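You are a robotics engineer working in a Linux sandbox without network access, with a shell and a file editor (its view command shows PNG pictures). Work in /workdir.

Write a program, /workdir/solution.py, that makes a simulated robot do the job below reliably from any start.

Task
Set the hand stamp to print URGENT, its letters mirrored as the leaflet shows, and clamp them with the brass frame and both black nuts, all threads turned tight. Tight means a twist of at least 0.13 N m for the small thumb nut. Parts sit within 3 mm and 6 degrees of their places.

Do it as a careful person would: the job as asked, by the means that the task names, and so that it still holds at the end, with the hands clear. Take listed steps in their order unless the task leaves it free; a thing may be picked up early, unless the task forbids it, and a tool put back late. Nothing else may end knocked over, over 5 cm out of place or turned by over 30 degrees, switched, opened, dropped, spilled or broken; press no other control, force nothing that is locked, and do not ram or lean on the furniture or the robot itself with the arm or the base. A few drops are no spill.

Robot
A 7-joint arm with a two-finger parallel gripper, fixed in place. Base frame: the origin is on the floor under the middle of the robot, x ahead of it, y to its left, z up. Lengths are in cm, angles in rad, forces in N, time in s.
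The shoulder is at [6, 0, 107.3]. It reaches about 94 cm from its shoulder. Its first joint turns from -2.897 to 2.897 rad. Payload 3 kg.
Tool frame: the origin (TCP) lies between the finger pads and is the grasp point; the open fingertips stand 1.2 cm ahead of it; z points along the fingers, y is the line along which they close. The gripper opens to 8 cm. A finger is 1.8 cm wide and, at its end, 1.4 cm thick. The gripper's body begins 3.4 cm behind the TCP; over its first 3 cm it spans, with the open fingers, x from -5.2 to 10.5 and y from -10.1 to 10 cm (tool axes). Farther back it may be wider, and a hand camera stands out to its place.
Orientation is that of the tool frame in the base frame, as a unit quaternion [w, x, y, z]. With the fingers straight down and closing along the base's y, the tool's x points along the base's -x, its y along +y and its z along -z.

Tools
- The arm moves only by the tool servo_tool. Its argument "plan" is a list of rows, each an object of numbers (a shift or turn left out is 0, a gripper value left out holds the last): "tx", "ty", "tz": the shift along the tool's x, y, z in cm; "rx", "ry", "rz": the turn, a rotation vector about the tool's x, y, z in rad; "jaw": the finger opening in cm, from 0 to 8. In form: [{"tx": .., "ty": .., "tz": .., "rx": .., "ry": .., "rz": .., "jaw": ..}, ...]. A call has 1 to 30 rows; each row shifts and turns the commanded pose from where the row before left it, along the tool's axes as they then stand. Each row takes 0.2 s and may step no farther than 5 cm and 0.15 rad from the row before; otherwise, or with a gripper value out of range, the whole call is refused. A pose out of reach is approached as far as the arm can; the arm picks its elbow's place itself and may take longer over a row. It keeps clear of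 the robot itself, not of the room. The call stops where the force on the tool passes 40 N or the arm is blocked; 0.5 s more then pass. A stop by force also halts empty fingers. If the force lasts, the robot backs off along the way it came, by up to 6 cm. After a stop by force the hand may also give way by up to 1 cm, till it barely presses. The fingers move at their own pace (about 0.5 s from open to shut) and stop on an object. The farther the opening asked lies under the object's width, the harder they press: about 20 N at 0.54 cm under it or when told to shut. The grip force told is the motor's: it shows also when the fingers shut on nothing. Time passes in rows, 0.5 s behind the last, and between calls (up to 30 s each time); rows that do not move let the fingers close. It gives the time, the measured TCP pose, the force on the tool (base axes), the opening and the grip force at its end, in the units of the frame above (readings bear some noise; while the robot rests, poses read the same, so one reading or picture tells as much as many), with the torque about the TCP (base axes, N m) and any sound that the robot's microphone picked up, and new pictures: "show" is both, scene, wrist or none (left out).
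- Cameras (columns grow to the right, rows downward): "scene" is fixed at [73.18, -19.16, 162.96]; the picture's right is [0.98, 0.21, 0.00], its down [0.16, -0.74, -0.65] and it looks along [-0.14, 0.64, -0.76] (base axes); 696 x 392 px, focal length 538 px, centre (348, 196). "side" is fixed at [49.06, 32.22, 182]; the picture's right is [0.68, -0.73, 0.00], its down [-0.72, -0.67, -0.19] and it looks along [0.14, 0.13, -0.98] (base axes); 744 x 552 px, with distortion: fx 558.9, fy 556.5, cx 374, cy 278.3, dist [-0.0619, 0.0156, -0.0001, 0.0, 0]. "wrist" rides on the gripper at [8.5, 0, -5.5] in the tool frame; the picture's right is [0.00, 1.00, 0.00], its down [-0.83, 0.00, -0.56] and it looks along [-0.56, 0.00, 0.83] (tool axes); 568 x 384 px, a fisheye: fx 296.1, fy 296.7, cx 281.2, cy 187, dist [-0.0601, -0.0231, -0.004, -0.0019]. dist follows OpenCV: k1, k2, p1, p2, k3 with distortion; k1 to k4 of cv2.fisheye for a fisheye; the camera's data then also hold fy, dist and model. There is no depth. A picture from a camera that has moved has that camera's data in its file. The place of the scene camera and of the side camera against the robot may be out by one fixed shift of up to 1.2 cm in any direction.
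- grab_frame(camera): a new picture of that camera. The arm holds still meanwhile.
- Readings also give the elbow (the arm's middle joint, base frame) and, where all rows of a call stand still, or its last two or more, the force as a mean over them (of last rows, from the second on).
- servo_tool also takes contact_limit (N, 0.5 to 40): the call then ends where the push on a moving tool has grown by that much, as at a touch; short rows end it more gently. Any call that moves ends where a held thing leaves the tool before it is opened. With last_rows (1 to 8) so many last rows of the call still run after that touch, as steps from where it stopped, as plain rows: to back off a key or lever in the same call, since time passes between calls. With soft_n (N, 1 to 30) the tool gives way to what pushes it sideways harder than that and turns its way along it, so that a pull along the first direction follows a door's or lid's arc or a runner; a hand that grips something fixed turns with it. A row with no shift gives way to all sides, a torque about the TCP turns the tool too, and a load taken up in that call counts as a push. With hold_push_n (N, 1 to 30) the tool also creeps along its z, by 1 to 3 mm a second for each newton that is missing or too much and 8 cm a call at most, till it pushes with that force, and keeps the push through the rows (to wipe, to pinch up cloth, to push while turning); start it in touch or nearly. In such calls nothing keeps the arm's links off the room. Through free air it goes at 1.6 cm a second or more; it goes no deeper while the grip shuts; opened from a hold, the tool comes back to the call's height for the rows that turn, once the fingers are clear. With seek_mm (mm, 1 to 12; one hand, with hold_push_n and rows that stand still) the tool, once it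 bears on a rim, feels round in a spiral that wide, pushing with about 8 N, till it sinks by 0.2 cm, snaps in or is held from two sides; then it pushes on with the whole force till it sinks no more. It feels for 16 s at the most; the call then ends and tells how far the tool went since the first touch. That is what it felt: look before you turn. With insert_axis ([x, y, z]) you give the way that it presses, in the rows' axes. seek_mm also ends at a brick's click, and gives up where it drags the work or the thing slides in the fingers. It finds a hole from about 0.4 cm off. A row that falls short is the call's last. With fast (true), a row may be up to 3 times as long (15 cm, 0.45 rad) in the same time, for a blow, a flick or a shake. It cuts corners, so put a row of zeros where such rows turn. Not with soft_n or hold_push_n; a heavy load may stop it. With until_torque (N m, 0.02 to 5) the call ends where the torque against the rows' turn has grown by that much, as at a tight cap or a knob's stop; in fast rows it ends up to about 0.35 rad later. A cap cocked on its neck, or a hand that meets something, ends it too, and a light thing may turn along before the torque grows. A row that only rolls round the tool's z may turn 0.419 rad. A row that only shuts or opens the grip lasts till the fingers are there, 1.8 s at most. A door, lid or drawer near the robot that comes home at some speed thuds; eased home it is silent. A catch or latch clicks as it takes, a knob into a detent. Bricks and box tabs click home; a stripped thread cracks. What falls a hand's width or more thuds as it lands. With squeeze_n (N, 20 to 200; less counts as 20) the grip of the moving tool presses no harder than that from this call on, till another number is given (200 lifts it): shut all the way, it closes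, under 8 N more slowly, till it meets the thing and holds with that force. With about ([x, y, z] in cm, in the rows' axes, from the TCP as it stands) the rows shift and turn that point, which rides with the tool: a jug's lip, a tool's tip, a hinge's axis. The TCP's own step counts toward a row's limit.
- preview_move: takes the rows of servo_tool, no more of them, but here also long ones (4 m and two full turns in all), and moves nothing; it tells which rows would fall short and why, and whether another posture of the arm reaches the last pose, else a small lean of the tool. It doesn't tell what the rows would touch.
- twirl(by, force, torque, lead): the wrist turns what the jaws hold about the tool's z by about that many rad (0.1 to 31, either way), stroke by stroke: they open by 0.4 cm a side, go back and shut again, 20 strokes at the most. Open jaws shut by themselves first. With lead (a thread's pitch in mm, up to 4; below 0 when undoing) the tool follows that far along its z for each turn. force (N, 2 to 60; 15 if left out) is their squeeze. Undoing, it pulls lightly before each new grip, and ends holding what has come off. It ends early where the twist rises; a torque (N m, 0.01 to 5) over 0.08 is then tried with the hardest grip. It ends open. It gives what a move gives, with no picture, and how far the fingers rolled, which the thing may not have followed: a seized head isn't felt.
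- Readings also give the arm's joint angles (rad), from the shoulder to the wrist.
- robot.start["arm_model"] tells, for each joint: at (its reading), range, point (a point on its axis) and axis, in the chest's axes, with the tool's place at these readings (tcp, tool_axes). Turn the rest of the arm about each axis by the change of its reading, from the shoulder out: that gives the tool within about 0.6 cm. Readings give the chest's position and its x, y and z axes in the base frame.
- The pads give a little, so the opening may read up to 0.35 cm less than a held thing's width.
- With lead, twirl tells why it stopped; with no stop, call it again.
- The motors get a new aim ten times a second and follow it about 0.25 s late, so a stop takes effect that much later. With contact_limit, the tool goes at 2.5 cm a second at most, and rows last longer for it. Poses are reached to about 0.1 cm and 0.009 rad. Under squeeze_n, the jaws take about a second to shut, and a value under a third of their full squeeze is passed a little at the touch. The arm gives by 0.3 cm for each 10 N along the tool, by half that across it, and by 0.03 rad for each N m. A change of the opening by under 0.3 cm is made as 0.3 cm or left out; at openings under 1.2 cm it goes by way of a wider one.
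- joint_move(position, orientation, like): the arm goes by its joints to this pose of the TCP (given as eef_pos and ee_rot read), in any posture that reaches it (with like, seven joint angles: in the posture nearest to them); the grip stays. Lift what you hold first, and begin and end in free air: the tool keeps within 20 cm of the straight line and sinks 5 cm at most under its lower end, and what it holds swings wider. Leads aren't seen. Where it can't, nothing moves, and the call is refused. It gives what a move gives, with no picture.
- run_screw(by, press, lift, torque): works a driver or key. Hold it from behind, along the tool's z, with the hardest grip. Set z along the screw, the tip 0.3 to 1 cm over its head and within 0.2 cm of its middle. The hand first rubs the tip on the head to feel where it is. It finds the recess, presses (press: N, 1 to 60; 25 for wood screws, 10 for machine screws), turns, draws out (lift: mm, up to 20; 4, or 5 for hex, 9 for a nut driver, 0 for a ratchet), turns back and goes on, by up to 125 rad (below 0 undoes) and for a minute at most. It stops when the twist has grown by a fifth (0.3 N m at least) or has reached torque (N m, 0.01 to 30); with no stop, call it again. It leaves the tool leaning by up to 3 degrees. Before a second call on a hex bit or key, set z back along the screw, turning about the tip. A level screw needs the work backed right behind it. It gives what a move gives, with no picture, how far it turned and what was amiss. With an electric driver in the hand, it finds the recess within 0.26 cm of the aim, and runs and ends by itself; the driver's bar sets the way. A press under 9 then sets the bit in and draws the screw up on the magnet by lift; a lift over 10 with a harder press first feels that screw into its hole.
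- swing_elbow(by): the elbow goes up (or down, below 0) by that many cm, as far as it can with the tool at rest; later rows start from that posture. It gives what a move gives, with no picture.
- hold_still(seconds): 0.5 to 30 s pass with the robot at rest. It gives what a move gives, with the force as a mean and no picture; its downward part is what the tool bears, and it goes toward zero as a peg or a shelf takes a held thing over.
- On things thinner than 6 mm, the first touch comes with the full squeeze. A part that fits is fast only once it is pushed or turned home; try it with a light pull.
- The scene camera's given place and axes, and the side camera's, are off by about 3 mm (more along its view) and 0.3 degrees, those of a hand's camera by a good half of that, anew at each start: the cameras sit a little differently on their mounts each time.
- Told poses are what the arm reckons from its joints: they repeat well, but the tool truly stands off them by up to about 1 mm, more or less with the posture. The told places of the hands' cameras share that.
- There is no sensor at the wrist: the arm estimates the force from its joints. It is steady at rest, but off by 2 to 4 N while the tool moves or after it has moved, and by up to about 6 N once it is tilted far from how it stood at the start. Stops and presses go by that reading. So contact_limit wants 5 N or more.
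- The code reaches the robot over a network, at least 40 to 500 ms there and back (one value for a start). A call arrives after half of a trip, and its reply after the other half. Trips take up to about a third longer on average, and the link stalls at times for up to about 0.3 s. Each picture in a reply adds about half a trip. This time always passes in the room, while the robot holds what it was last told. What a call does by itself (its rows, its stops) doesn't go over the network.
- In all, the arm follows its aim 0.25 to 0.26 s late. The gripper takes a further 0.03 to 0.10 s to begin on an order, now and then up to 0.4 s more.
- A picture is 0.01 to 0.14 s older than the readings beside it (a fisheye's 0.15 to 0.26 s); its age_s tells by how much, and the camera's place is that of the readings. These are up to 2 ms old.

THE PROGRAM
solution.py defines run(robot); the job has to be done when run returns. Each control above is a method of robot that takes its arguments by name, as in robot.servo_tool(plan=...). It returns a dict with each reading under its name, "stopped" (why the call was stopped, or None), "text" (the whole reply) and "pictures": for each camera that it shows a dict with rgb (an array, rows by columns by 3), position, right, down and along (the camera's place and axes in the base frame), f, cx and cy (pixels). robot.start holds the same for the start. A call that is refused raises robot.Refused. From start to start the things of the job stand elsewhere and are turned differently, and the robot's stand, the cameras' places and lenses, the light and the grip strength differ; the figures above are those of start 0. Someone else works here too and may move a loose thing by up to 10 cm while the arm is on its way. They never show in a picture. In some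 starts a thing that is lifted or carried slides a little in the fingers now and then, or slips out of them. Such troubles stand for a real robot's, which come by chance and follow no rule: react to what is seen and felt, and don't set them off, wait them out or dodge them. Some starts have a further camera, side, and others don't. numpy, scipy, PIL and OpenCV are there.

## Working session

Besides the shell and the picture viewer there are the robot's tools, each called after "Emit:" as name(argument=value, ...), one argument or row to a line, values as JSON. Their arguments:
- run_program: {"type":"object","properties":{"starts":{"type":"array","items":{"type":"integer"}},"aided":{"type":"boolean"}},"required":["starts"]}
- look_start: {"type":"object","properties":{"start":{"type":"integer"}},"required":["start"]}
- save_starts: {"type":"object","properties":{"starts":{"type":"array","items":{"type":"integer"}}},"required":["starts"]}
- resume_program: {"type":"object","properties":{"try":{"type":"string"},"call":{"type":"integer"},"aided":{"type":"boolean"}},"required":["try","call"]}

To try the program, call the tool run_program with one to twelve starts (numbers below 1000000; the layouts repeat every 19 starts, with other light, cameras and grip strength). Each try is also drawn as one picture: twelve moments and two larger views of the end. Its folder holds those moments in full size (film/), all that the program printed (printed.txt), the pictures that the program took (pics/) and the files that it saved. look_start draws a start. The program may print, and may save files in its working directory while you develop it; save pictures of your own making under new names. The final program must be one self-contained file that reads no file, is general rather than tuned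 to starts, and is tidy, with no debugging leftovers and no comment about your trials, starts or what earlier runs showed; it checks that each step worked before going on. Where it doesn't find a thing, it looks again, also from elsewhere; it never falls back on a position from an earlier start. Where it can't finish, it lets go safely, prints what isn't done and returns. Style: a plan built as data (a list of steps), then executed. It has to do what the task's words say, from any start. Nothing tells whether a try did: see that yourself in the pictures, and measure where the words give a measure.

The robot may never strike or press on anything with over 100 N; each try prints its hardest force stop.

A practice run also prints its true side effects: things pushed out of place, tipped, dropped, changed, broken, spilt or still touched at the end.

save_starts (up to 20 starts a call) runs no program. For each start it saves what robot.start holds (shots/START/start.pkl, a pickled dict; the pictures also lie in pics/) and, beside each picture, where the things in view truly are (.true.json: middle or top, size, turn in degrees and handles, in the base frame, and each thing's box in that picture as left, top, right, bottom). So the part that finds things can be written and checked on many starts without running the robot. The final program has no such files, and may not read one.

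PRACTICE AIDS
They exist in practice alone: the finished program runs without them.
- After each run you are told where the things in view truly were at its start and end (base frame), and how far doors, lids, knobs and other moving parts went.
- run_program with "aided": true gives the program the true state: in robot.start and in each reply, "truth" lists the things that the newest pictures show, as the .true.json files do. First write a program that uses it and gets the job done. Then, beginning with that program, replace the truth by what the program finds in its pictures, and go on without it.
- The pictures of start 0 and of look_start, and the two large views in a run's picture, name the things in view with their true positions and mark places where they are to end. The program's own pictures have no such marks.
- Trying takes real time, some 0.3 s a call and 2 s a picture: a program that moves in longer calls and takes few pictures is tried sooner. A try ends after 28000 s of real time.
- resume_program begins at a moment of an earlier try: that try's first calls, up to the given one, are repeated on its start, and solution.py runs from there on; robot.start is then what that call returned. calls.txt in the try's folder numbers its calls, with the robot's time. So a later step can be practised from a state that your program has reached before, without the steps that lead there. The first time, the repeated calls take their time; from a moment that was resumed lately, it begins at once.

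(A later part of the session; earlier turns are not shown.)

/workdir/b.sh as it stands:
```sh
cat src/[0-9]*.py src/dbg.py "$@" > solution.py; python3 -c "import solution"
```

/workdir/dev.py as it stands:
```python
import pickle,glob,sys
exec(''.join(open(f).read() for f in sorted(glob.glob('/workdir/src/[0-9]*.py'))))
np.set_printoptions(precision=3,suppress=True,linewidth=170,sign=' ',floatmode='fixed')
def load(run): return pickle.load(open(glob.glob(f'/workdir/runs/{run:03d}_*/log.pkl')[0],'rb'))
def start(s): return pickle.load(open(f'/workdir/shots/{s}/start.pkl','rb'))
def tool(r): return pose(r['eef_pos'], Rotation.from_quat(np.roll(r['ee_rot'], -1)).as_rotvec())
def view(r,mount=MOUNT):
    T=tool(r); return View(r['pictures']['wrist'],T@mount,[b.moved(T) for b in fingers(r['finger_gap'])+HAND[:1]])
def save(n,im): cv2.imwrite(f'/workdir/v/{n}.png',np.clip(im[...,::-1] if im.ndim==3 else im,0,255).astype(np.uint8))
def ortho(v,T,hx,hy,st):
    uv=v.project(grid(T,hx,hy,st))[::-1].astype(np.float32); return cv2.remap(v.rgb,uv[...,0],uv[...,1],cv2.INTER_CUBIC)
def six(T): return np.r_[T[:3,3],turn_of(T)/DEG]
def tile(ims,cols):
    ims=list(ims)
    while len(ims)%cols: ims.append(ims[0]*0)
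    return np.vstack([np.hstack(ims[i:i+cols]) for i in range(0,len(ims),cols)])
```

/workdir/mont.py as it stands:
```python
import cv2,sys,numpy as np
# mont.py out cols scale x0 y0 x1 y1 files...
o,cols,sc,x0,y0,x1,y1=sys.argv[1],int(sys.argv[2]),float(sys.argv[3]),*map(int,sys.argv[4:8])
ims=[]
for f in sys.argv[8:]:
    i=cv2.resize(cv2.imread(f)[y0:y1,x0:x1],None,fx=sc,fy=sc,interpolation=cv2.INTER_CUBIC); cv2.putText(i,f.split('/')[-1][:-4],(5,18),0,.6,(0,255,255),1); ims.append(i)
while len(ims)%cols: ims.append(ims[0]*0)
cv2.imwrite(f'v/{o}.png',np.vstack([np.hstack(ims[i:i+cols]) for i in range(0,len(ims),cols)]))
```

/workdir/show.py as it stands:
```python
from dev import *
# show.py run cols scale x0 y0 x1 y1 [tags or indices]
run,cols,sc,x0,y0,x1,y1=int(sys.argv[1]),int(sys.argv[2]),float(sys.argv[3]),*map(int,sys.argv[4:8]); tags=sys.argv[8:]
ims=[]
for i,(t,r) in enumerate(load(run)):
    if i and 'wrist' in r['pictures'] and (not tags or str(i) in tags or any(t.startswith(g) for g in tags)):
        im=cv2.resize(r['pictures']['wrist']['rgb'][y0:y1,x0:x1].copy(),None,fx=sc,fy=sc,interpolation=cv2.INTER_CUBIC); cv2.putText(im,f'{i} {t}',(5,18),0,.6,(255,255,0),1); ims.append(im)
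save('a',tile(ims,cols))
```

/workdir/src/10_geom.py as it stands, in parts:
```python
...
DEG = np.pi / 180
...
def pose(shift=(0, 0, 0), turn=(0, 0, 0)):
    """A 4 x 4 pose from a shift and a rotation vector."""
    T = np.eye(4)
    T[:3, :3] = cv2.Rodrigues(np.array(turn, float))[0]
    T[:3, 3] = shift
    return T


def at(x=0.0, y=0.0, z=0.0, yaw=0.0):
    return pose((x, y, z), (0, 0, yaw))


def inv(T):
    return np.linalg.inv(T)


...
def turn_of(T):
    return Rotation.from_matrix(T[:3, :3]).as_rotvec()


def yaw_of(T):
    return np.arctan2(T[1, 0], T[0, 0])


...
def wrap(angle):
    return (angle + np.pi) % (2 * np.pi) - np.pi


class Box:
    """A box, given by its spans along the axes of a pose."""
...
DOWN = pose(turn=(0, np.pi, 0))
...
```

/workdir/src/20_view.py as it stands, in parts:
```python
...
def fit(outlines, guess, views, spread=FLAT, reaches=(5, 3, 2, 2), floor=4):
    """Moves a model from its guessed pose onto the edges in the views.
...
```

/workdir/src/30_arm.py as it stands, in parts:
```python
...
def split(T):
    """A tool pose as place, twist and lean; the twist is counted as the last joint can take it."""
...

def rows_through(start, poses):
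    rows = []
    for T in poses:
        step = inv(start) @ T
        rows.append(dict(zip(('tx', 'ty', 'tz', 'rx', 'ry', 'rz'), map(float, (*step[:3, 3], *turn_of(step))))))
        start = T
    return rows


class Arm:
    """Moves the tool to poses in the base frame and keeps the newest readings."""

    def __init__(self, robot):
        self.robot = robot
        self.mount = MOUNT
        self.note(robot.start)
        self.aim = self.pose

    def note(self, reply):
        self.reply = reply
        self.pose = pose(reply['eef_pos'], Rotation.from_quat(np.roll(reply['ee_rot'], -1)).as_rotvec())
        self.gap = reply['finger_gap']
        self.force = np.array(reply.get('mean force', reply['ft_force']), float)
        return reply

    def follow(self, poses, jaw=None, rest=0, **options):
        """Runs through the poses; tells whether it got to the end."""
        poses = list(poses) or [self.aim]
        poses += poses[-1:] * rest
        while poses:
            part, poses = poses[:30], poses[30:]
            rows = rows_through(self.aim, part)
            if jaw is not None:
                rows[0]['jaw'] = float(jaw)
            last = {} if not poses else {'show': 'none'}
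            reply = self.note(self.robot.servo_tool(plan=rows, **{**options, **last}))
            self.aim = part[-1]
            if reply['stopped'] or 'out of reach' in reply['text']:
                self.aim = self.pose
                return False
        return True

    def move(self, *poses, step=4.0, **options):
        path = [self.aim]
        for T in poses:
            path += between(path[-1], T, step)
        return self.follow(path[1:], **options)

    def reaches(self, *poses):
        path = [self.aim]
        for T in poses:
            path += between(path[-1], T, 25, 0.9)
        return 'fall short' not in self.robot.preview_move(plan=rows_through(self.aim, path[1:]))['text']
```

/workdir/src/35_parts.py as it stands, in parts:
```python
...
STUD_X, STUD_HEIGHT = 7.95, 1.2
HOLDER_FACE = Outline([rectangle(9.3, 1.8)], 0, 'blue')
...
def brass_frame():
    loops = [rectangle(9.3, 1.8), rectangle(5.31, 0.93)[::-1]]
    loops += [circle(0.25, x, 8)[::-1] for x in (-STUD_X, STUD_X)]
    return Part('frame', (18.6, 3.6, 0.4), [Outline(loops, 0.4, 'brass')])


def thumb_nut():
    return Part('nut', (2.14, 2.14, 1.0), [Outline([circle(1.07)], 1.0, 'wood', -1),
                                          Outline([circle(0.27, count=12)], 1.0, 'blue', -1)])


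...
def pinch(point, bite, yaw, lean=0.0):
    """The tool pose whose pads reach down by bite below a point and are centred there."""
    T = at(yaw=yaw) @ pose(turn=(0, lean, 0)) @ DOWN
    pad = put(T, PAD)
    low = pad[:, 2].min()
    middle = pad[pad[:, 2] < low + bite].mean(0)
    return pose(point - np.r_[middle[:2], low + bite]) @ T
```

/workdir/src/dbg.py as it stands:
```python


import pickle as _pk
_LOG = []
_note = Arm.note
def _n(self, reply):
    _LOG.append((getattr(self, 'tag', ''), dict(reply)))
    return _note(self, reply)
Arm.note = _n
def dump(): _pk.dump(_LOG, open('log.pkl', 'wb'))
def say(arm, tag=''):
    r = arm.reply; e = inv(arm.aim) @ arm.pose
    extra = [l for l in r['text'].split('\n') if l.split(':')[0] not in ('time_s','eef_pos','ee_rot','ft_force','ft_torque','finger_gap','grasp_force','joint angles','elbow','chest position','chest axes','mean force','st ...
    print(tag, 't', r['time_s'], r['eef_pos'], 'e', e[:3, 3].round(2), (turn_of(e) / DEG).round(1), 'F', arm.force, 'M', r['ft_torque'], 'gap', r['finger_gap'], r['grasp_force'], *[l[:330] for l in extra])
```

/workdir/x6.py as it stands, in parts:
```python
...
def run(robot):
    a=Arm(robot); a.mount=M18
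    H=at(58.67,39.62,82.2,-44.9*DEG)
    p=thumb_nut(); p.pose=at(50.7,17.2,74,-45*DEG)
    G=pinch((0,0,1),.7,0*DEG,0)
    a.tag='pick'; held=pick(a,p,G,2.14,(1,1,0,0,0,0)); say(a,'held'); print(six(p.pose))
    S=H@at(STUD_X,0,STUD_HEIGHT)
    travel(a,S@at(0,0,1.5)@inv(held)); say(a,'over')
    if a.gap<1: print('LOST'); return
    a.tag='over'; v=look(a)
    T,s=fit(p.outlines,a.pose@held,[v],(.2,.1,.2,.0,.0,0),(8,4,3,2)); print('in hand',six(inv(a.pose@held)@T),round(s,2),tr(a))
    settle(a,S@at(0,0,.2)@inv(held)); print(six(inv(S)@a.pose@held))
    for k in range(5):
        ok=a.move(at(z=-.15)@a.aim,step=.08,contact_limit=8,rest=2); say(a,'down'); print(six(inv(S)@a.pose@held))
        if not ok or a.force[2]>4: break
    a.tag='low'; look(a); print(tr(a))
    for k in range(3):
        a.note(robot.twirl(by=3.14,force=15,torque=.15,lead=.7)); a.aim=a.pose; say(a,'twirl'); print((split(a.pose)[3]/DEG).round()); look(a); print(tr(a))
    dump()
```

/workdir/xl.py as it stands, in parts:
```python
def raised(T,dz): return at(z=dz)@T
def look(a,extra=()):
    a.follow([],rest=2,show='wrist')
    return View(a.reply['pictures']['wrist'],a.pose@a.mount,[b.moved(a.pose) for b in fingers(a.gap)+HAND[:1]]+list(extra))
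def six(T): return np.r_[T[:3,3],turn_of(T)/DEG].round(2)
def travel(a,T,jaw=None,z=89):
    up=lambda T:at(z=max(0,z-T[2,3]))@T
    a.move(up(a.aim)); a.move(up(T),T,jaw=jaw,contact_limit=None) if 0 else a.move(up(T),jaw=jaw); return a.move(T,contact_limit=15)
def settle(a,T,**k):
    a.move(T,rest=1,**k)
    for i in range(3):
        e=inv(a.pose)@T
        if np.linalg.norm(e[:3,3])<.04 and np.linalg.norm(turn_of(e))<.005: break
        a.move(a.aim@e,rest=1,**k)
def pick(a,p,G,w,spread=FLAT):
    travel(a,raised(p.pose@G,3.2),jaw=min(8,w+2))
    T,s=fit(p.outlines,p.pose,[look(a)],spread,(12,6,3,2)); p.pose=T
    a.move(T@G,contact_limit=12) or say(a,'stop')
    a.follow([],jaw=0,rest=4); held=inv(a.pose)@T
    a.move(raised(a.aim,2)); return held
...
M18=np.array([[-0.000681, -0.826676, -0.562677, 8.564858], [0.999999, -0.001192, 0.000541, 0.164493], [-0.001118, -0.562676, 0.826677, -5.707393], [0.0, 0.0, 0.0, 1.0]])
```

```bash
cd /workdir && cat > x8.py <<'E'
def tr(a,n='small thumb nut'):
    return [(t['centre'][2],t['yaw']) for t in a.reply.get('truth',[]) if t['name']==n and t['centre'][2]>80]
def run(robot):
    a=Arm(robot); a.mount=M18
    N=at(*a.pose[:2,3],82.85+1.2,-45*DEG)
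    G=lambda al,dz=0:N@at(z=dz,yaw=al*DEG)@DOWN
    def mz(n=8):
        o=[]
        for i in range(n): a.note(robot.hold_still(seconds=.5)); o.append(a.reply['ft_torque'][2])
        print('   Mz',np.array(o),np.mean(o).round(3))
    a.follow([],jaw=2.75); a.move(G(30,.1)); a.follow([],jaw=0,rest=2); mz()
    print(a.reply['text'][-400:])
    for al in (27,24,15,-20):
        a.move(G(al)); print(al,(split(a.pose)[3]/DEG+45).round(1),a.reply['ft_torque'][2],end=''); mz()
    a.follow([],jaw=2.75); mz(); look(a); print(tr(a))
    for tq in (.13,.18,.25,.4):
        a.follow([],jaw=2.75); a.move(G(30)); 
        a.note(robot.twirl(by=.9,force=60,torque=tq,lead=.7)); a.aim=a.pose; say(a,tq); look(a); print(tr(a))
    dump()
E
sh b.sh xl.py x8.py; sed -n '112,122p' runs/013_start18/calls.txt; grep -c . runs/013_start18/calls.txt
```

```text
112 190.8 s servo_tool
113 191.5 s servo_tool
114 194.9 s servo_tool
115 195.6 s servo_tool
116 196.8 s servo_tool
117 197.6 s servo_tool
118 201.8 s servo_tool
119 205.9 s servo_tool
120 207.0 s servo_tool
121 208.9 s servo_tool
122 210.7 s servo_tool
380
```

Emit:
resume_program(
  try="013_start18",
  call=330,
  aided=true,
)

```text
start 18: the program ran to its end; ended at 720 s after 73 calls; force stops 0; side effects: none; picture: runs/014_start18/film.png
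truly, at the start (base frame, cm): letter u block middle [44.3, 43.5, 75.2], turned 71.0 degrees; letter r block middle [57.2, 28.0, 75.2], turned 54.0 degrees; letter g block middle [31.7, 28.2, 75.2], turned -161.0 degrees; letter e block middle [51.5, 11.2, 75.2], turned 27.0 degrees; letter n block middle [31.6, 42.8, 75.2], turned -130.0 degrees; letter t block middle [63.1, 24.6, 75.2], turned -31.0 degrees; brass frame middle [57.4, 20.0, 75.6], turned -45.0 degrees; small thumb nut middle [50.7, 17.2, 74.5], turned -165.0 degrees; small thumb nut middle [38.3, 27.0, 74.5], turned 21.0 degrees; letter f block middle [33.8, 34.8, 75.2], turned -39.0 degrees; letter c block middle [43.2, 36.0, 75.2], turned -49.0 degrees; stamp holder middle [58.7, 39.6, 79.5], turned -45.0 degrees; frame rest middle [57.4, 20.0, 74.7], turned -45.0 degrees
truly, at the end (base frame, cm): letter u block middle [61.7, 36.5, 82.6], turned -45.0 degrees; letter r block middle [60.5, 37.8, 82.6], turned -45.0 degrees; letter g block middle [59.2, 39.1, 82.6], turned -45.0 degrees; letter e block middle [58.0, 40.3, 82.6], turned -45.0 degrees; letter n block middle [56.7, 41.5, 82.6], turned -45.0 degrees; letter t block middle [55.5, 42.8, 82.6], turned -45.0 degrees; brass frame middle [58.6, 39.6, 82.4], turned -45.0 degrees; small thumb nut middle [64.3, 33.9, 83.1], turned 154.0 degrees; small thumb nut middle [38.3, 27.0, 74.5], turned 21.0 degrees; stamp holder middle [58.7, 39.6, 79.5], turned -45.0 degrees; frame rest middle [57.4, 20.0, 74.7], turned -45.0 degrees; stamp leaflet middle [71.8, 52.7, 87.3], turned -58.0 degrees; letter c block middle [43.2, 36.0, 75.2], turned -49.0 degrees; sender label middle [81.7, 16.9, 80.5], turned 45.0 degrees; green seal middle [85.3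, 12.5, 80.6], turned -45.0 degrees; sticker feeder middle [87.6, 14.8, 77.2], turned -45.0 degrees
   Mz [-0.05 -0.09  0.03 -0.04 -0.09  0.02 -0.08  0.03] -0.034
4.11]
ee_rot: [-0.001, 0.134, 0.991, -0.001]
ft_force: [0.1, -1.9, 1.9]
mean force: [0.12, -2.06, 1.93]
ft_torque: [0.13, -0.01, 0.03]
finger_gap: 2.06
grasp_force: 43.2
joint angles: [0.581, 0.675, -0.059, 1.702, 0.052, 0.77, 0.766]
elbow: [28.19, 14.01, 126.81]
chest position: [0.01, 0.0, 107.31]
chest axes: [[1.0, 0.0, 0.0], [0.0, 1.0, 0.0], [0.0, 0.0, 1.0]]
stops so far: 2, the hardest at 40 N
27 26.9 0.02   Mz [-0.04 -0.08 -0.02 -0.07 -0.06 -0.06 -0.01 -0.05] -0.049
24 23.9 0.03   Mz [-0.02 -0.06 -0.07 -0.07 -0.01  0.   -0.09 -0.14] -0.058
15 15.9 0.49   Mz [0.38 0.24 0.28 0.23 0.09 0.15 0.15 0.15] 0.209
-20 -19.6 0.29   Mz [ 0.2   0.15  0.14 -0.01  0.1   0.06 -0.01  0.09] 0.09
   Mz [-0.06 -0.06 -0.05 -0.06 -0.06 -0.06 -0.05 -0.05] -0.056
[(83.1, 154.0)]
0.13 t 675.2 [64.27, 33.96, 84.04] e [-0. -0.  0.] [ 0. -0.  0.] F [-0.51 -0.97 -0.38] M [0.27, 0.08, -0.08] gap 3.32 0.0 fingers rolled: 0.017 strokes: 2 stopped: the twist at the wrist rose to the torque asked for
[(83.1, 154.0)]
0.18 t 689.8 [64.27, 33.96, 84.02] e [0. 0. 0.] [0. 0. 0.] F [-0.55 -0.04  0.31] M [-0.06, 0.16, -0.07] gap 3.32 0.0 fingers rolled: 0.035 strokes: 2 stopped: the twist at the wrist rose to the torque asked for
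[(83.1, 155.0)]
0.25 t 704.1 [64.27, 33.96, 84.09] e [0. 0. 0.] [-0.  0. -0.] F [-0.3   1.35  2.09] M [-0.08, 0.19, -0.19] gap 3.34 0.0 fingers rolled: 0.175 strokes: 2 stopped: the twist at the wrist rose to the torque asked for
[(83.1, 154.0)]
0.4 t 719.0 [64.23, 33.96, 84.08] e [-0. -0.  0.] [-0. -0.  0.] F [-0.26 -0.77  0.34] M [0.0, -0.01, -0.12] gap 3.34 0.0 fingers rolled: 0.175 strokes: 2 stopped: the twist at the wrist rose to the torque asked for
[(83.1, 154.0)]
```

```bash
cd /workdir && cat > x9.py <<'E'
def run(robot):
    a=Arm(robot); a.mount=M18
    H=at(58.67,39.62,82.2,-44.9*DEG)
    p=brass_frame(); p.pose=at(57.4,20,75.4,-45*DEG)
    G=pinch((-7.3,0,.4),.55,-90*DEG,32*DEG)
    P=lambda z,pitch:H@at(0,0,0)@at(5.31,0,z)@pose(turn=(0,pitch*DEG,0))@at(-5.29)
    travel(a,P(4,0)@G); a.tag='empty'; v=look(a,[Box((-5.3,5.3),(-1,1),(0,1.6),H)])
    H,s=fit([HOLDER_FACE],H,[v],(.3,.3,.1,0,0,.01)); print('holder',six(H),round(s,2))
    a.tag='pick'; held=pick(a,p,G,3.5); say(a,'held'); print(six(p.pose))
    travel(a,P(2.6,2)@inv(held)); say(a,'over')
    if a.gap<1: print('LOST'); return
    for k in range(3):
        a.tag='over'; v=look(a)
        T,s=fit(p.outlines,a.pose@held,[v],(.3,.2,.3,.03,.05,.02),(8,4,3,2)); print('in hand',a.reply['time_s'],six(inv(a.pose@held)@T),round(s,2)); held=inv(a.pose)@T
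    settle(a,P(1.75,5)@inv(held)); print(six(inv(H)@a.pose@held))
    for k in range(3):
        ok=a.move(at(z=-.27)@a.aim,step=.11,contact_limit=8,rest=2); say(a,'down'); print(six(inv(H)@a.pose@held))
        if not ok: break
    a.tag='low'; v=look(a); T,s=fit(p.outlines,a.pose@held,[v],(.3,.2,.3,.03,.05,.02),(8,4,3,2)); print('low',six(inv(H)@T),s)
    a.follow([],jaw=5,rest=3); say(a,'open'); look(a); a.move(raised(a.aim,3))
    a.tag='set'; T,s=fit(p.outlines,H,[look(a,[Box((-5.3,5.3),(-.9,.9),(0,1.6),H)])],(.3,.1,.3,.05,.05,.05),(10,5,3,2)); print('set',six(inv(H)@T),round(s,2))
    dump()
E
sh b.sh xl.py x9.py
```

```text
(no output)
```

Emit:
resume_program(
  try="009_start18",
  call=158,
  aided=true,
)

```text
start 18: the program ran to its end; ended at 282 s after 14 calls; force stops 0; side effects: none; picture: runs/015_start18/film.png
truly, at the start (base frame, cm): letter u block middle [44.3, 43.5, 75.2], turned 71.0 degrees; letter r block middle [57.2, 28.0, 75.2], turned 54.0 degrees; letter g block middle [31.7, 28.2, 75.2], turned -161.0 degrees; letter e block middle [51.5, 11.2, 75.2], turned 27.0 degrees; letter n block middle [31.6, 42.8, 75.2], turned -130.0 degrees; letter t block middle [63.1, 24.6, 75.2], turned -31.0 degrees; brass frame middle [57.4, 20.0, 75.6], turned -45.0 degrees; small thumb nut middle [50.7, 17.2, 74.5], turned -165.0 degrees; small thumb nut middle [38.3, 27.0, 74.5], turned 21.0 degrees; letter f block middle [33.8, 34.8, 75.2], turned -39.0 degrees; letter c block middle [43.2, 36.0, 75.2], turned -49.0 degrees; stamp holder middle [58.7, 39.6, 79.5], turned -45.0 degrees; frame rest middle [57.4, 20.0, 74.7], turned -45.0 degrees
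truly, at the end (base frame, cm): letter u block middle [61.8, 36.6, 82.6], turned -45.0 degrees; letter r block middle [60.5, 37.8, 82.6], turned -45.0 degrees; letter g block middle [59.3, 39.1, 82.6], turned -45.0 degrees; letter e block middle [58.0, 40.2, 82.6], turned -45.0 degrees; letter n block middle [56.8, 41.5, 82.6], turned -45.0 degrees; letter t block middle [55.5, 42.7, 82.6], turned -45.0 degrees; brass frame middle [65.4, 9.2, 75.6], turned -36.0 degrees; small thumb nut middle [50.7, 17.2, 74.5], turned -165.0 degrees; small thumb nut middle [38.3, 27.0, 74.5], turned 21.0 degrees; stamp holder middle [58.7, 39.6, 79.5], turned -45.0 degrees; letter c block middle [43.2, 36.0, 75.2], turned -49.0 degrees; stamp leaflet middle [71.8, 52.7, 87.3], turned -58.0 degrees; letter f block middle [33.8, 34.8, 75.2], turned -39.0 degrees; frame rest middle [57.4, 20.0, 74.7], turned -45.0 degrees; red tape gun middle [26.5, 59.6, 76.9], turned 55.0 degrees; sender label middle [81.7, 16.9, 80.5], turned 45.0 degrees
holder [ 58.71  39.65  82.25   0.     0.   -44.58] 0.99
held t 277.6 [52.17, 25.2, 78.77] e [-0.04 -0.03 -0.05] [-0.  -0.4  0.3] F [-0.5 -0.6 -1.5] M [0.15, 0.25, -0.01] gap 3.83 43.2
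[ 57.4   20.06  75.4    0.     0.   -45.39]
over t 282.5 [53.44, 44.68, 86.78] e [ 0.01 -0.02 -0.02] [ 0.2 -0.1  0.1] F [-0.1 -0.5  2.1] M [0.11, 0.21, 0.1] gap 0.0 30.2
LOST
```

```bash
cd /workdir; python3 show.py 15 3 1 0 0 568 300
```

```text
Traceback (most recent call last):
  File "/workdir/show.py", line 5, in <module>
    for i,(t,r) in enumerate(load(run)):
                             ~~~~^^^^^
  File "/workdir/dev.py", line 4, in load
    def load(run): return pickle.load(open(glob.glob(f'/workdir/runs/{run:03d}_*/log.pkl')[0],'rb'))
                                           ~~~~~~~~~~~~~~~~~~~~~~~~~~~~~~~~~~~~~~~~~~~~~~~^^^
IndexError: list index out of range
```

View /workdir/v/a.png

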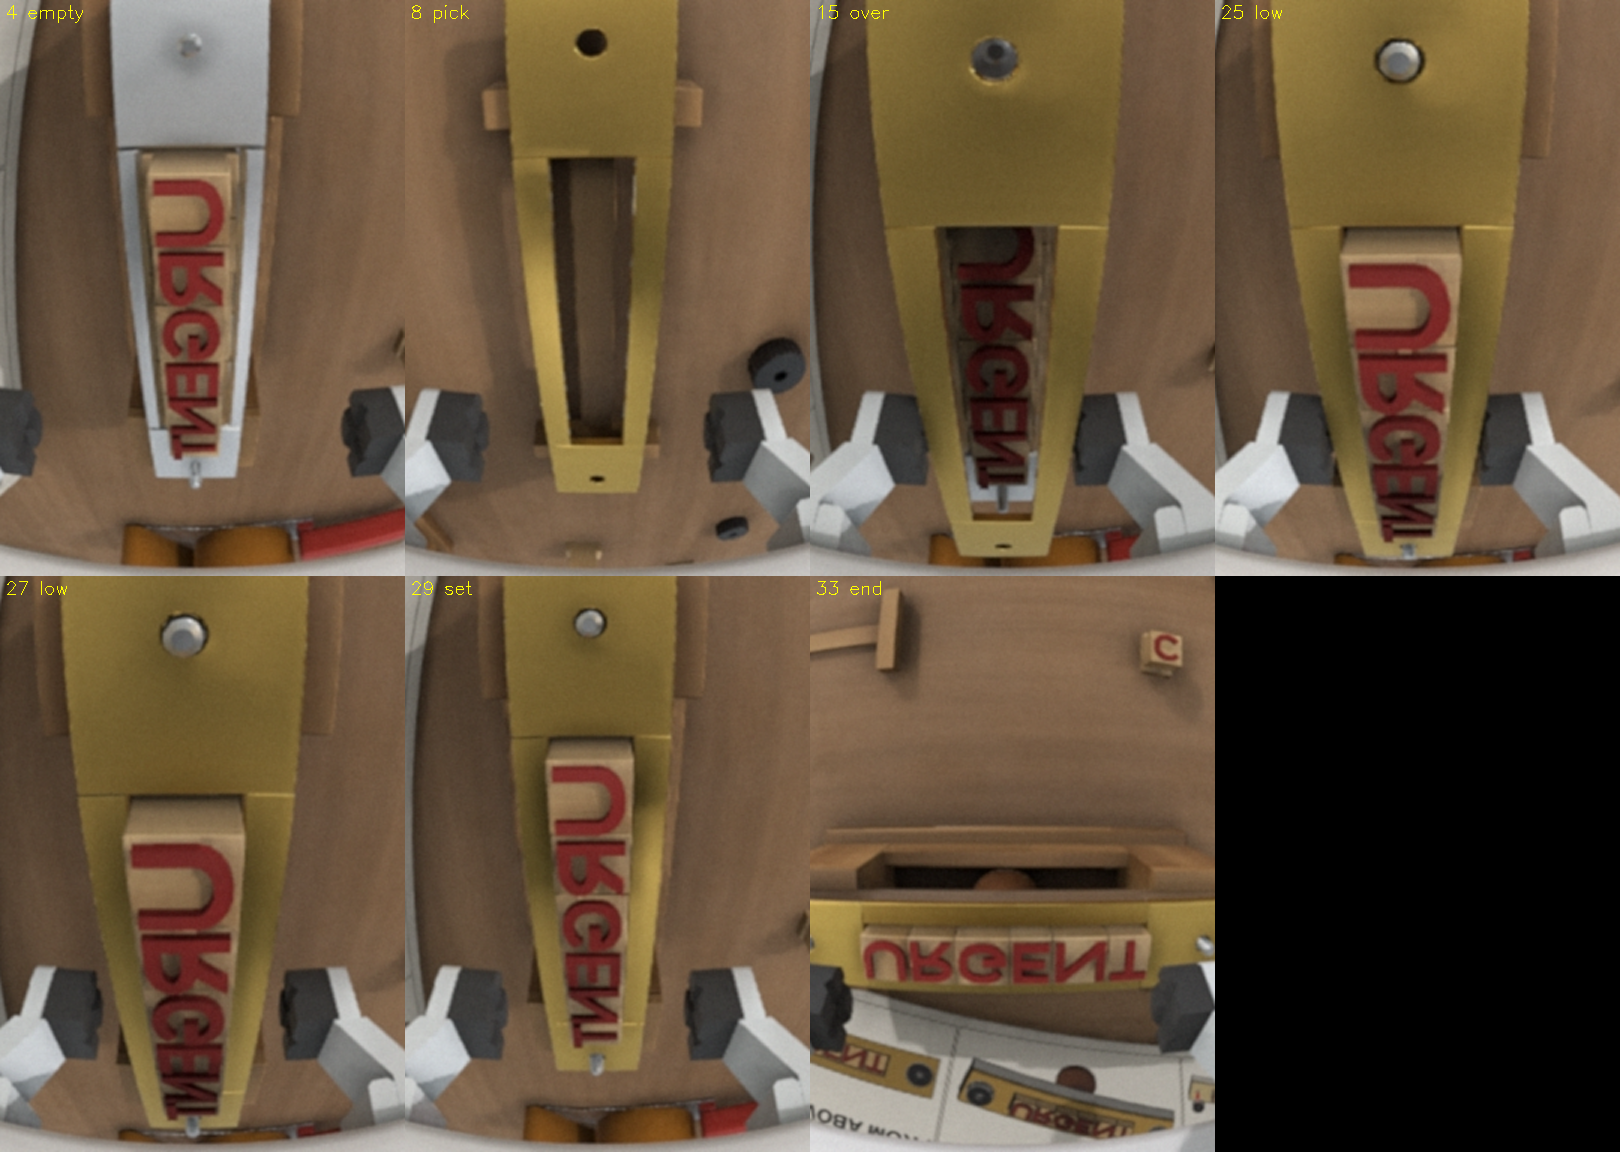

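```bash
cd /workdir && ls runs/015_start18/film runs/015_start18/pics; tail -15 runs/015_start18/calls.txt; cat >> src/dbg.py <<'E'
E
cat > tail.py <<'E'

_run = run
def run(robot):
    try: _run(robot)
    finally: dump()
E
sed -i 's/"$@" >/"$@" tail.py >/' b.sh; python3 mont.py a 4 0.65 0 0 696 392 $(ls runs/015_start18/film/*.png | tail -12)
```

```text
runs/015_start18/film:
00_255s.png
01_255s.png
02_255s.png
03_272s.png
04_272s.png
05_272s.png
06_272s.png
07_272s.png
08_272s.png
09_282s.png
10_282s.png
11_282s.png

runs/015_start18/pics:
194_wrist.json
194_wrist.png
198_wrist.json
198_wrist.png
203_wrist.json
203_wrist.png
158 256.4 s servo_tool
159 257.2 s servo_tool
160 263.2 s servo_tool
161 264.3 s servo_tool
162 265.4 s servo_tool
163 266.2 s servo_tool
164 267.9 s servo_tool
165 272.1 s servo_tool
166 273.2 s servo_tool
167 275.1 s servo_tool
168 276.9 s servo_tool
169 277.6 s servo_tool
170 279.3 s servo_tool
171 281.0 s servo_tool
172 282.5 s servo_tool
```

View /workdir/runs/015_start18/film.png

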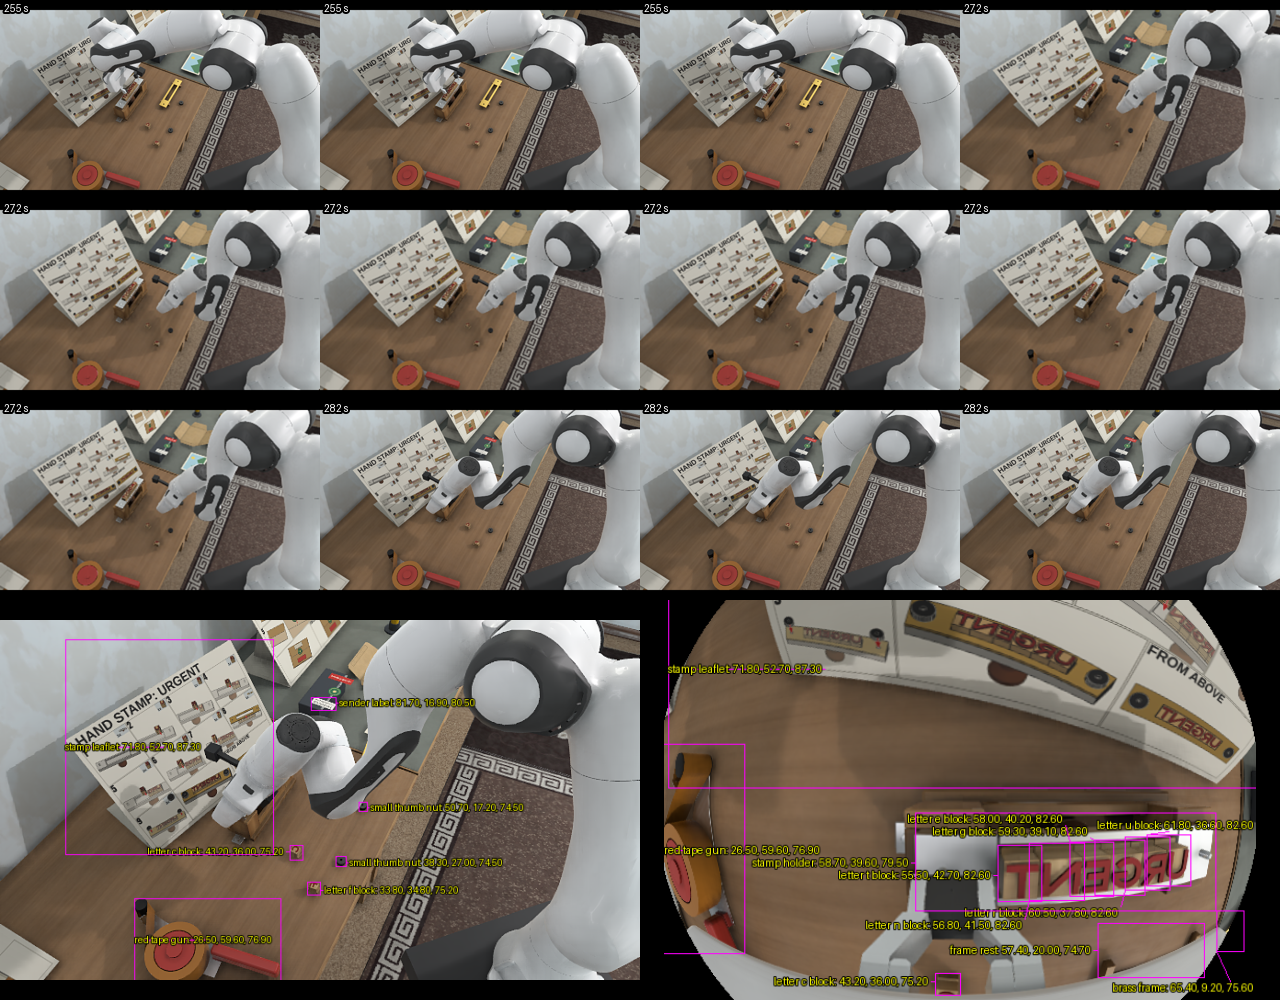

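```bash
cd /workdir && python3 - <<'E'
s=open('x9.py').read()
s=s.replace("""    travel(a,P(2.6,2)""","""    for k in range(5):
        a.tag='lift'; v=look(a)
        T,s=fit(p.outlines,a.pose@held,[v],(.3,.2,.3,.03,.1,.02),(12,8,4,3,2)); print('lift',a.reply['time_s'],a.gap,six(inv(a.pose@held)@T),round(s,2)); held=inv(a.pose)@T
        if not a.move(raised(a.aim,1.5),step=.5): say(a); return
    travel(a,P(2.6,2)""")
open('x9.py','w').write(s)
E
sh b.sh xl.py x9.py
```

```text
(no output)
```

Emit:
resume_program(
  try="009_start18",
  call=158,
  aided=true,
)

```text
start 18: the program ran to its end; ended at 312 s after 39 calls; force stops 0; side effects: none; picture: runs/016_start18/film.png
truly, at the start (base frame, cm): letter u block middle [44.3, 43.5, 75.2], turned 71.0 degrees; letter r block middle [57.2, 28.0, 75.2], turned 54.0 degrees; letter g block middle [31.7, 28.2, 75.2], turned -161.0 degrees; letter e block middle [51.5, 11.2, 75.2], turned 27.0 degrees; letter n block middle [31.6, 42.8, 75.2], turned -130.0 degrees; letter t block middle [63.1, 24.6, 75.2], turned -31.0 degrees; brass frame middle [57.4, 20.0, 75.6], turned -45.0 degrees; small thumb nut middle [50.7, 17.2, 74.5], turned -165.0 degrees; small thumb nut middle [38.3, 27.0, 74.5], turned 21.0 degrees; letter f block middle [33.8, 34.8, 75.2], turned -39.0 degrees; letter c block middle [43.2, 36.0, 75.2], turned -49.0 degrees; stamp holder middle [58.7, 39.6, 79.5], turned -45.0 degrees; frame rest middle [57.4, 20.0, 74.7], turned -45.0 degrees
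truly, at the end (base frame, cm): letter u block middle [61.8, 36.6, 82.6], turned -45.0 degrees; letter r block middle [60.5, 37.8, 82.6], turned -45.0 degrees; letter g block middle [59.3, 39.1, 82.6], turned -45.0 degrees; letter e block middle [58.0, 40.3, 82.6], turned -45.0 degrees; letter n block middle [56.8, 41.5, 82.6], turned -44.0 degrees; letter t block middle [55.5, 42.7, 82.6], turned -45.0 degrees; brass frame middle [58.6, 39.6, 82.4], turned -44.0 degrees; small thumb nut middle [50.7, 17.2, 74.5], turned -165.0 degrees; small thumb nut middle [38.3, 27.0, 74.5], turned 21.0 degrees; stamp holder middle [58.7, 39.6, 79.5], turned -45.0 degrees; letter c block middle [43.2, 36.0, 75.2], turned -49.0 degrees; stamp leaflet middle [71.8, 52.7, 87.3], turned -58.0 degrees; letter f block middle [33.8, 34.8, 75.2], turned -39.0 degrees; frame rest middle [57.4, 20.0, 74.7], turned -45.0 degrees; red tape gun middle [26.5, 59.6, 76.9], turned 55.0 degrees; sender label middle [81.7, 16.9, 80.5], turned 45.0 degrees
holder [ 58.7   39.64  82.26   0.     0.   -44.61] 0.99
held t 277.5 [52.09, 25.2, 78.79] e [-0.06 -0.1  -0.09] [-0.  -0.4  0.2] F [-0.5 -0.8 -0.6] M [0.18, 0.31, 0.03] gap 3.83 43.0
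[ 57.4   20.04  75.4    0.     0.   -45.31]
lift 278.6 3.83 [-0.01 -0.04 -0.04 -1.77 -1.11  0.29] 0.72
lift 281.2 3.83 [ 0.03 -0.01 -0.02 -0.27 -0.61  0.17] 0.66
lift 283.7 3.83 [-0.03 -0.03 -0.06 -0.93  0.1  -0.02] 0.64
lift 286.3 3.83 [ 0.01  0.01  0.02  0.4   0.03 -0.  ] 0.59
lift 288.8 3.83 [-0.02 -0.02 -0.02 -1.37 -0.99  0.15] 0.53
over t 293.9 [53.58, 44.64, 87.27] e [ 0.1  -0.02 -0.08] [-0.2 -0.4  0.1] F [-0.7  0.6  0.4] M [0.14, 0.36, 0.06] gap 3.83 43.1
in hand 295.1 [ 0.03  0.03  0.05  1.93  1.48 -0.31] 0.72
in hand 296.3 [-0.01 -0.   -0.01  0.28 -0.24  0.05] 0.77
in hand 297.5 [ 0.04 -0.    0.01 -0.04  0.38 -0.12] 0.76
[ 0.01  0.05  2.25  0.08  4.77 -0.08]
down t 303.0 [53.55, 44.7, 86.44] e [ 0.09 -0.07 -0.1 ] [-0.2 -0.2  0.2] F [-0.04 -1.55  0.25] M [0.22, 0.39, 0.17] gap 3.83 42.9
[-0.03  0.05  1.98  0.08  4.77 -0.08]
down t 304.5 [53.59, 44.63, 86.17] e [ 0.08  0.01 -0.12] [-0.2 -0.2  0.2] F [-0.89 -0.55  1.23] M [0.2, 0.29, 0.07] gap 3.83 42.6
[ 0.04  0.03  1.71  0.08  4.77 -0.08]
down t 306.1 [53.57, 44.68, 85.95] e [ 0.12 -0.05 -0.14] [-0.2 -0.2  0.2] F [-0.61 -0.88  2.  ] M [0.27, 0.33, 0.08] gap 3.83 42.7
[-0.01  0.05  1.49  0.08  4.77 -0.08]
low [-0.03  0.06  1.44 -0.45  4.71  0.  ] 0.6598360655737705
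open t 308.8 [53.56, 44.69, 85.91] e [ 0.1  -0.06 -0.11] [-0.2 -0.2  0.2] F [-0.47 -0.67  3.2 ] M [0.02, 0.27, 0.1] gap 5.03 0.1
set [-0.1  -0.   -0.1  -0.72 -1.55  0.59] 0.68
```

```bash
cd /workdir; python3 show.py 16 4 1.1 200 60 568 330
```

```text
(no output)
```

View /workdir/v/a.png

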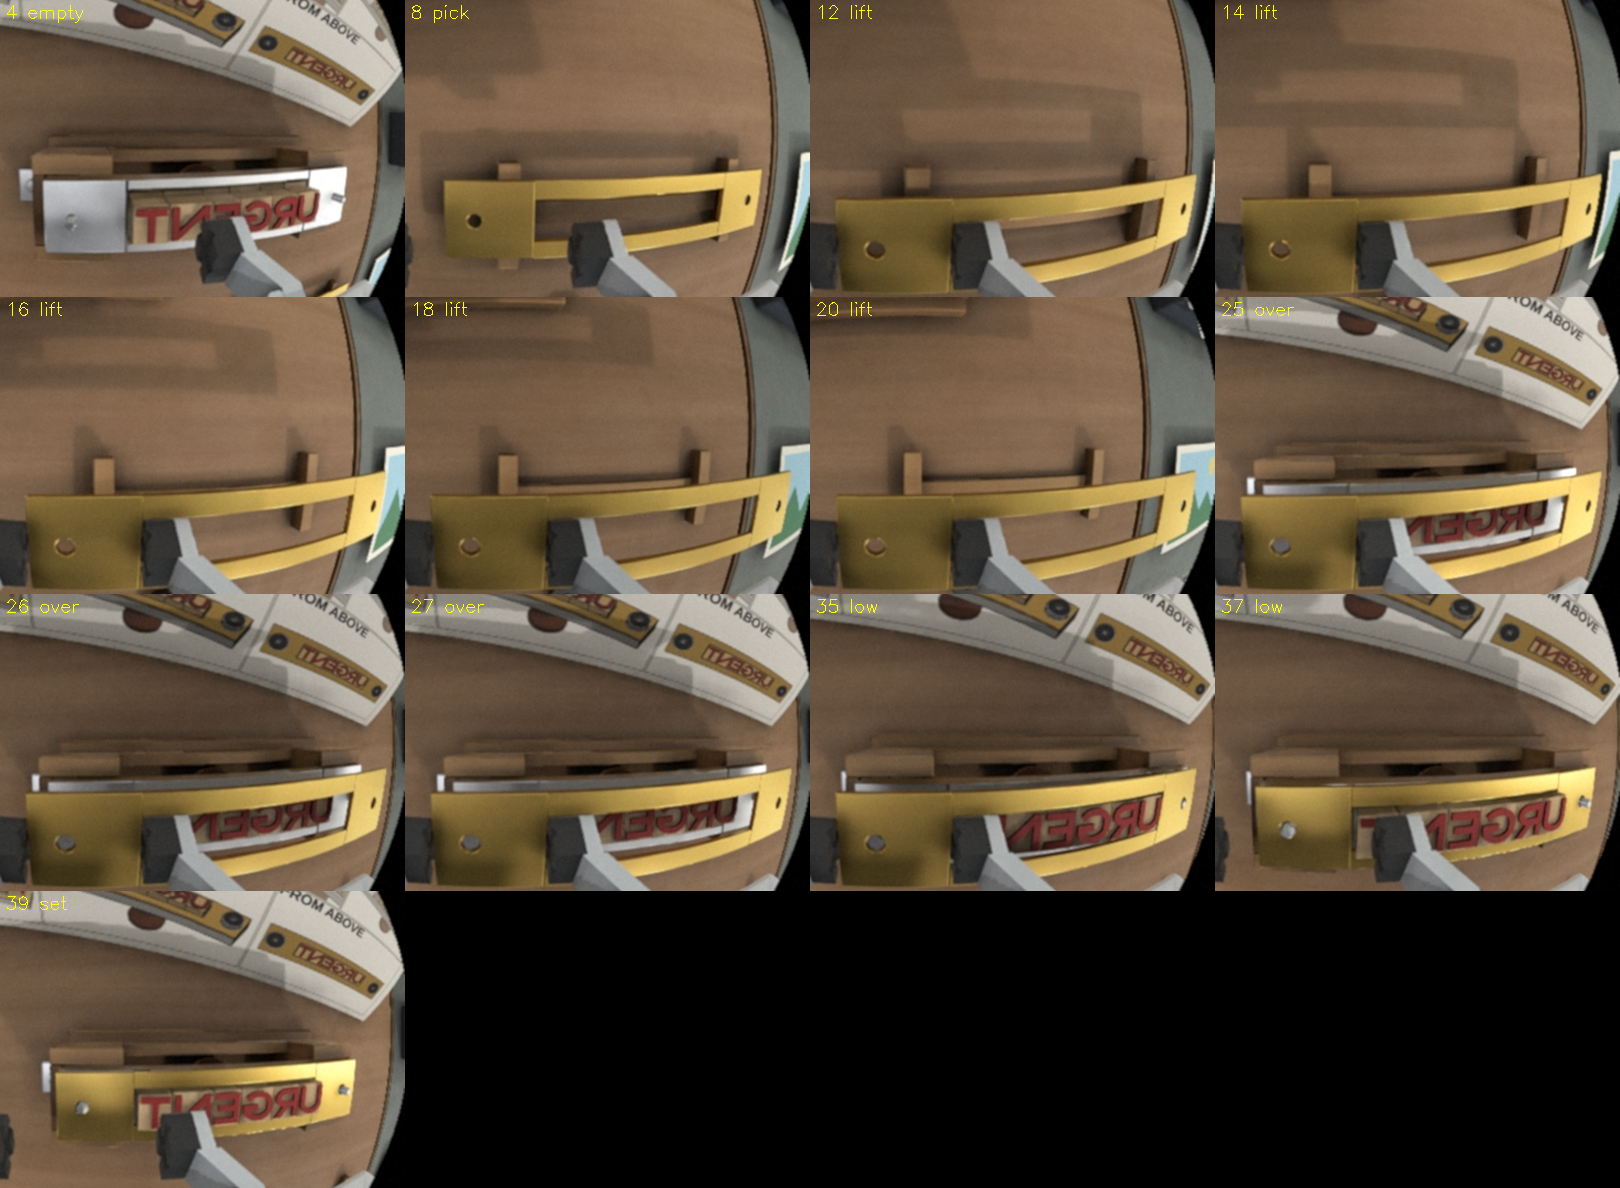

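```bash
cd /workdir && python3 - <<'E'
s=open('src/30_arm.py').read()
a=s.index('def rows_through'); b=s.index('class Arm')
s=s[:a]+'''def rows_through(start, steps):
    """The rows for a list of tool poses and finger openings, and the pose at their end."""
    rows = []
    for step in steps:
        if np.isscalar(step):
            rows.append({'jaw': float(step)})
        else:
            D = inv(start) @ step
            rows.append(dict(zip(('tx', 'ty', 'tz', 'rx', 'ry', 'rz'), np.r_[D[:3, 3], turn_of(D)].round(6).tolist())))
            start = step
    return rows, start


'''+s[b:]
a=s.index('    def follow'); b=s.index('    def move')
s=s[:a]+'''    def follow(self, steps, jaw=None, rest=0, **options):
        """Runs through tool poses and finger openings; tells whether it got to the end."""
        steps = list(steps)
        while steps or rest:
            count = len(steps) if len(steps) + rest <= 30 else min(30, len(steps))
            rows, end = rows_through(self.aim, steps[:count])
            steps = steps[count:]
            if len(rows) + rest <= 30 and not steps:
                rows, rest = rows + [{'tx': 0.0} for _ in range(rest)], 0
            if jaw is not None:
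                rows[0]['jaw'], jaw = float(jaw), None
            reply = self.note(self.robot.servo_tool(plan=rows, **options))
            self.aim = end
            if reply['stopped'] or 'out of reach' in reply['text']:
                self.aim = self.pose
                return False
        return True

'''+s[b:]
s=s.replace("rows_through(self.aim, path[1:]))","rows_through(self.aim, path[1:])[0])")
open('src/30_arm.py','w').write(s)
E
tail -1 runs/016_start18/calls.txt
cat > x10.py <<'E'
def tr(a,n='small thumb nut'):
    return [(t['centre'],t['yaw']) for t in a.reply.get('truth',[]) if t['name']==n and t['centre'][2]>80]
def run(robot):
    a=Arm(robot); a.mount=M18
    H=at(58.65,39.62,82.2,-44.4*DEG)
    for xy,sx,lean,(a0,a1),st in (((50.7,17.2),1,45,(-80,-135),.14),((38.3,27),-1,0,(40,-40),.41)):
        p=thumb_nut(); p.pose=at(*xy,74,-45*DEG)
        G=pinch((0,0,1),.75,a0*DEG,lean*DEG) if not lean else pinch((0,0,1),.75,90*DEG,lean*DEG)
        if lean: p.pose=p.pose@at(yaw=180*DEG); p.pose=at(*xy,74,(-45-60)*DEG)
        a.tag='pick'; held=pick(a,p,G,2.14,(1,1,0,0,0,0)); say(a,'held'); print(six(p.pose))
        G=pinch((0,0,1),.75,0,lean*DEG); held=inv(a.pose)@at(*(a.pose@held)[:3,3],split(a.pose)[3])
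        S=lambda al,z=0:H@at(sx*STUD_X,0,STUD_HEIGHT+z,al*DEG)
        travel(a,S(a0,1.5)@inv(held))
        if a.gap<1: print('LOST'); continue
        a.tag='over'; v=look(a)
        T,s=fit(p.outlines,a.pose@held,[v],(.2,.1,.2,.0,.0,0),(8,4,3,2)); print('in hand',six(inv(a.pose@held)@T),round(s,2),tr(a))
        settle(a,S(a0,.2)@inv(held))
        ok=a.move(at(z=-.7)@a.aim,step=.08,contact_limit=8,rest=2); say(a,'down'); print(six(inv(S(a0))@a.pose@held))
        a.tag='low'; look(a); print(tr(a))
        n=int(abs(a1-a0)*DEG/st)+1
        c=(a.pose@held)[:2,3]; z=82.2+(.85 if lean else .65)-.25
        P=lambda al:at(*c,z,yaw_of(H)+al*DEG)@G
        fw=[P(al) for al in np.linspace(a0,a1,n+1)[1:]]; bw=[P(al) for al in np.linspace(a1,a0,n+1)[1:]]
        a.follow([2.6]); a.move(P(a0))
        for k in range(9):
            t=a.reply['time_s']
            ok=a.follow(([1.75]+fw+[fw[-1],2.6]+bw+[bw[-1]])*round(330/abs(a1-a0))); ok or say(a,'stroke')
            a.follow([0]); m0=a.reply['ft_torque'][2]
            ok=a.follow([P(al) for al in np.linspace(a0,a0-36,13)[1:]],until_torque=.3); m1=a.reply['ft_torque'][2]; al=np.round(wrap(split(a.pose)[3]-yaw_of(H))/DEG-a0); F=a.force
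            a.follow([2.6]); a.move(P(a0),show='wrist'); print(k,round(a.reply['time_s']-t),ok,m0,m1,al,F,tr(a)[-1:] if sx<0 else tr(a))
        a.move(raised(a.aim,3))
    a.tag='end'; travel(a,H@at(0,-1,7,90*DEG)@pose(turn=(0,.4,0))@DOWN,jaw=8); look(a)
E
sh b.sh xl.py x10.py
```

```text
197 311.9 s servo_tool
```

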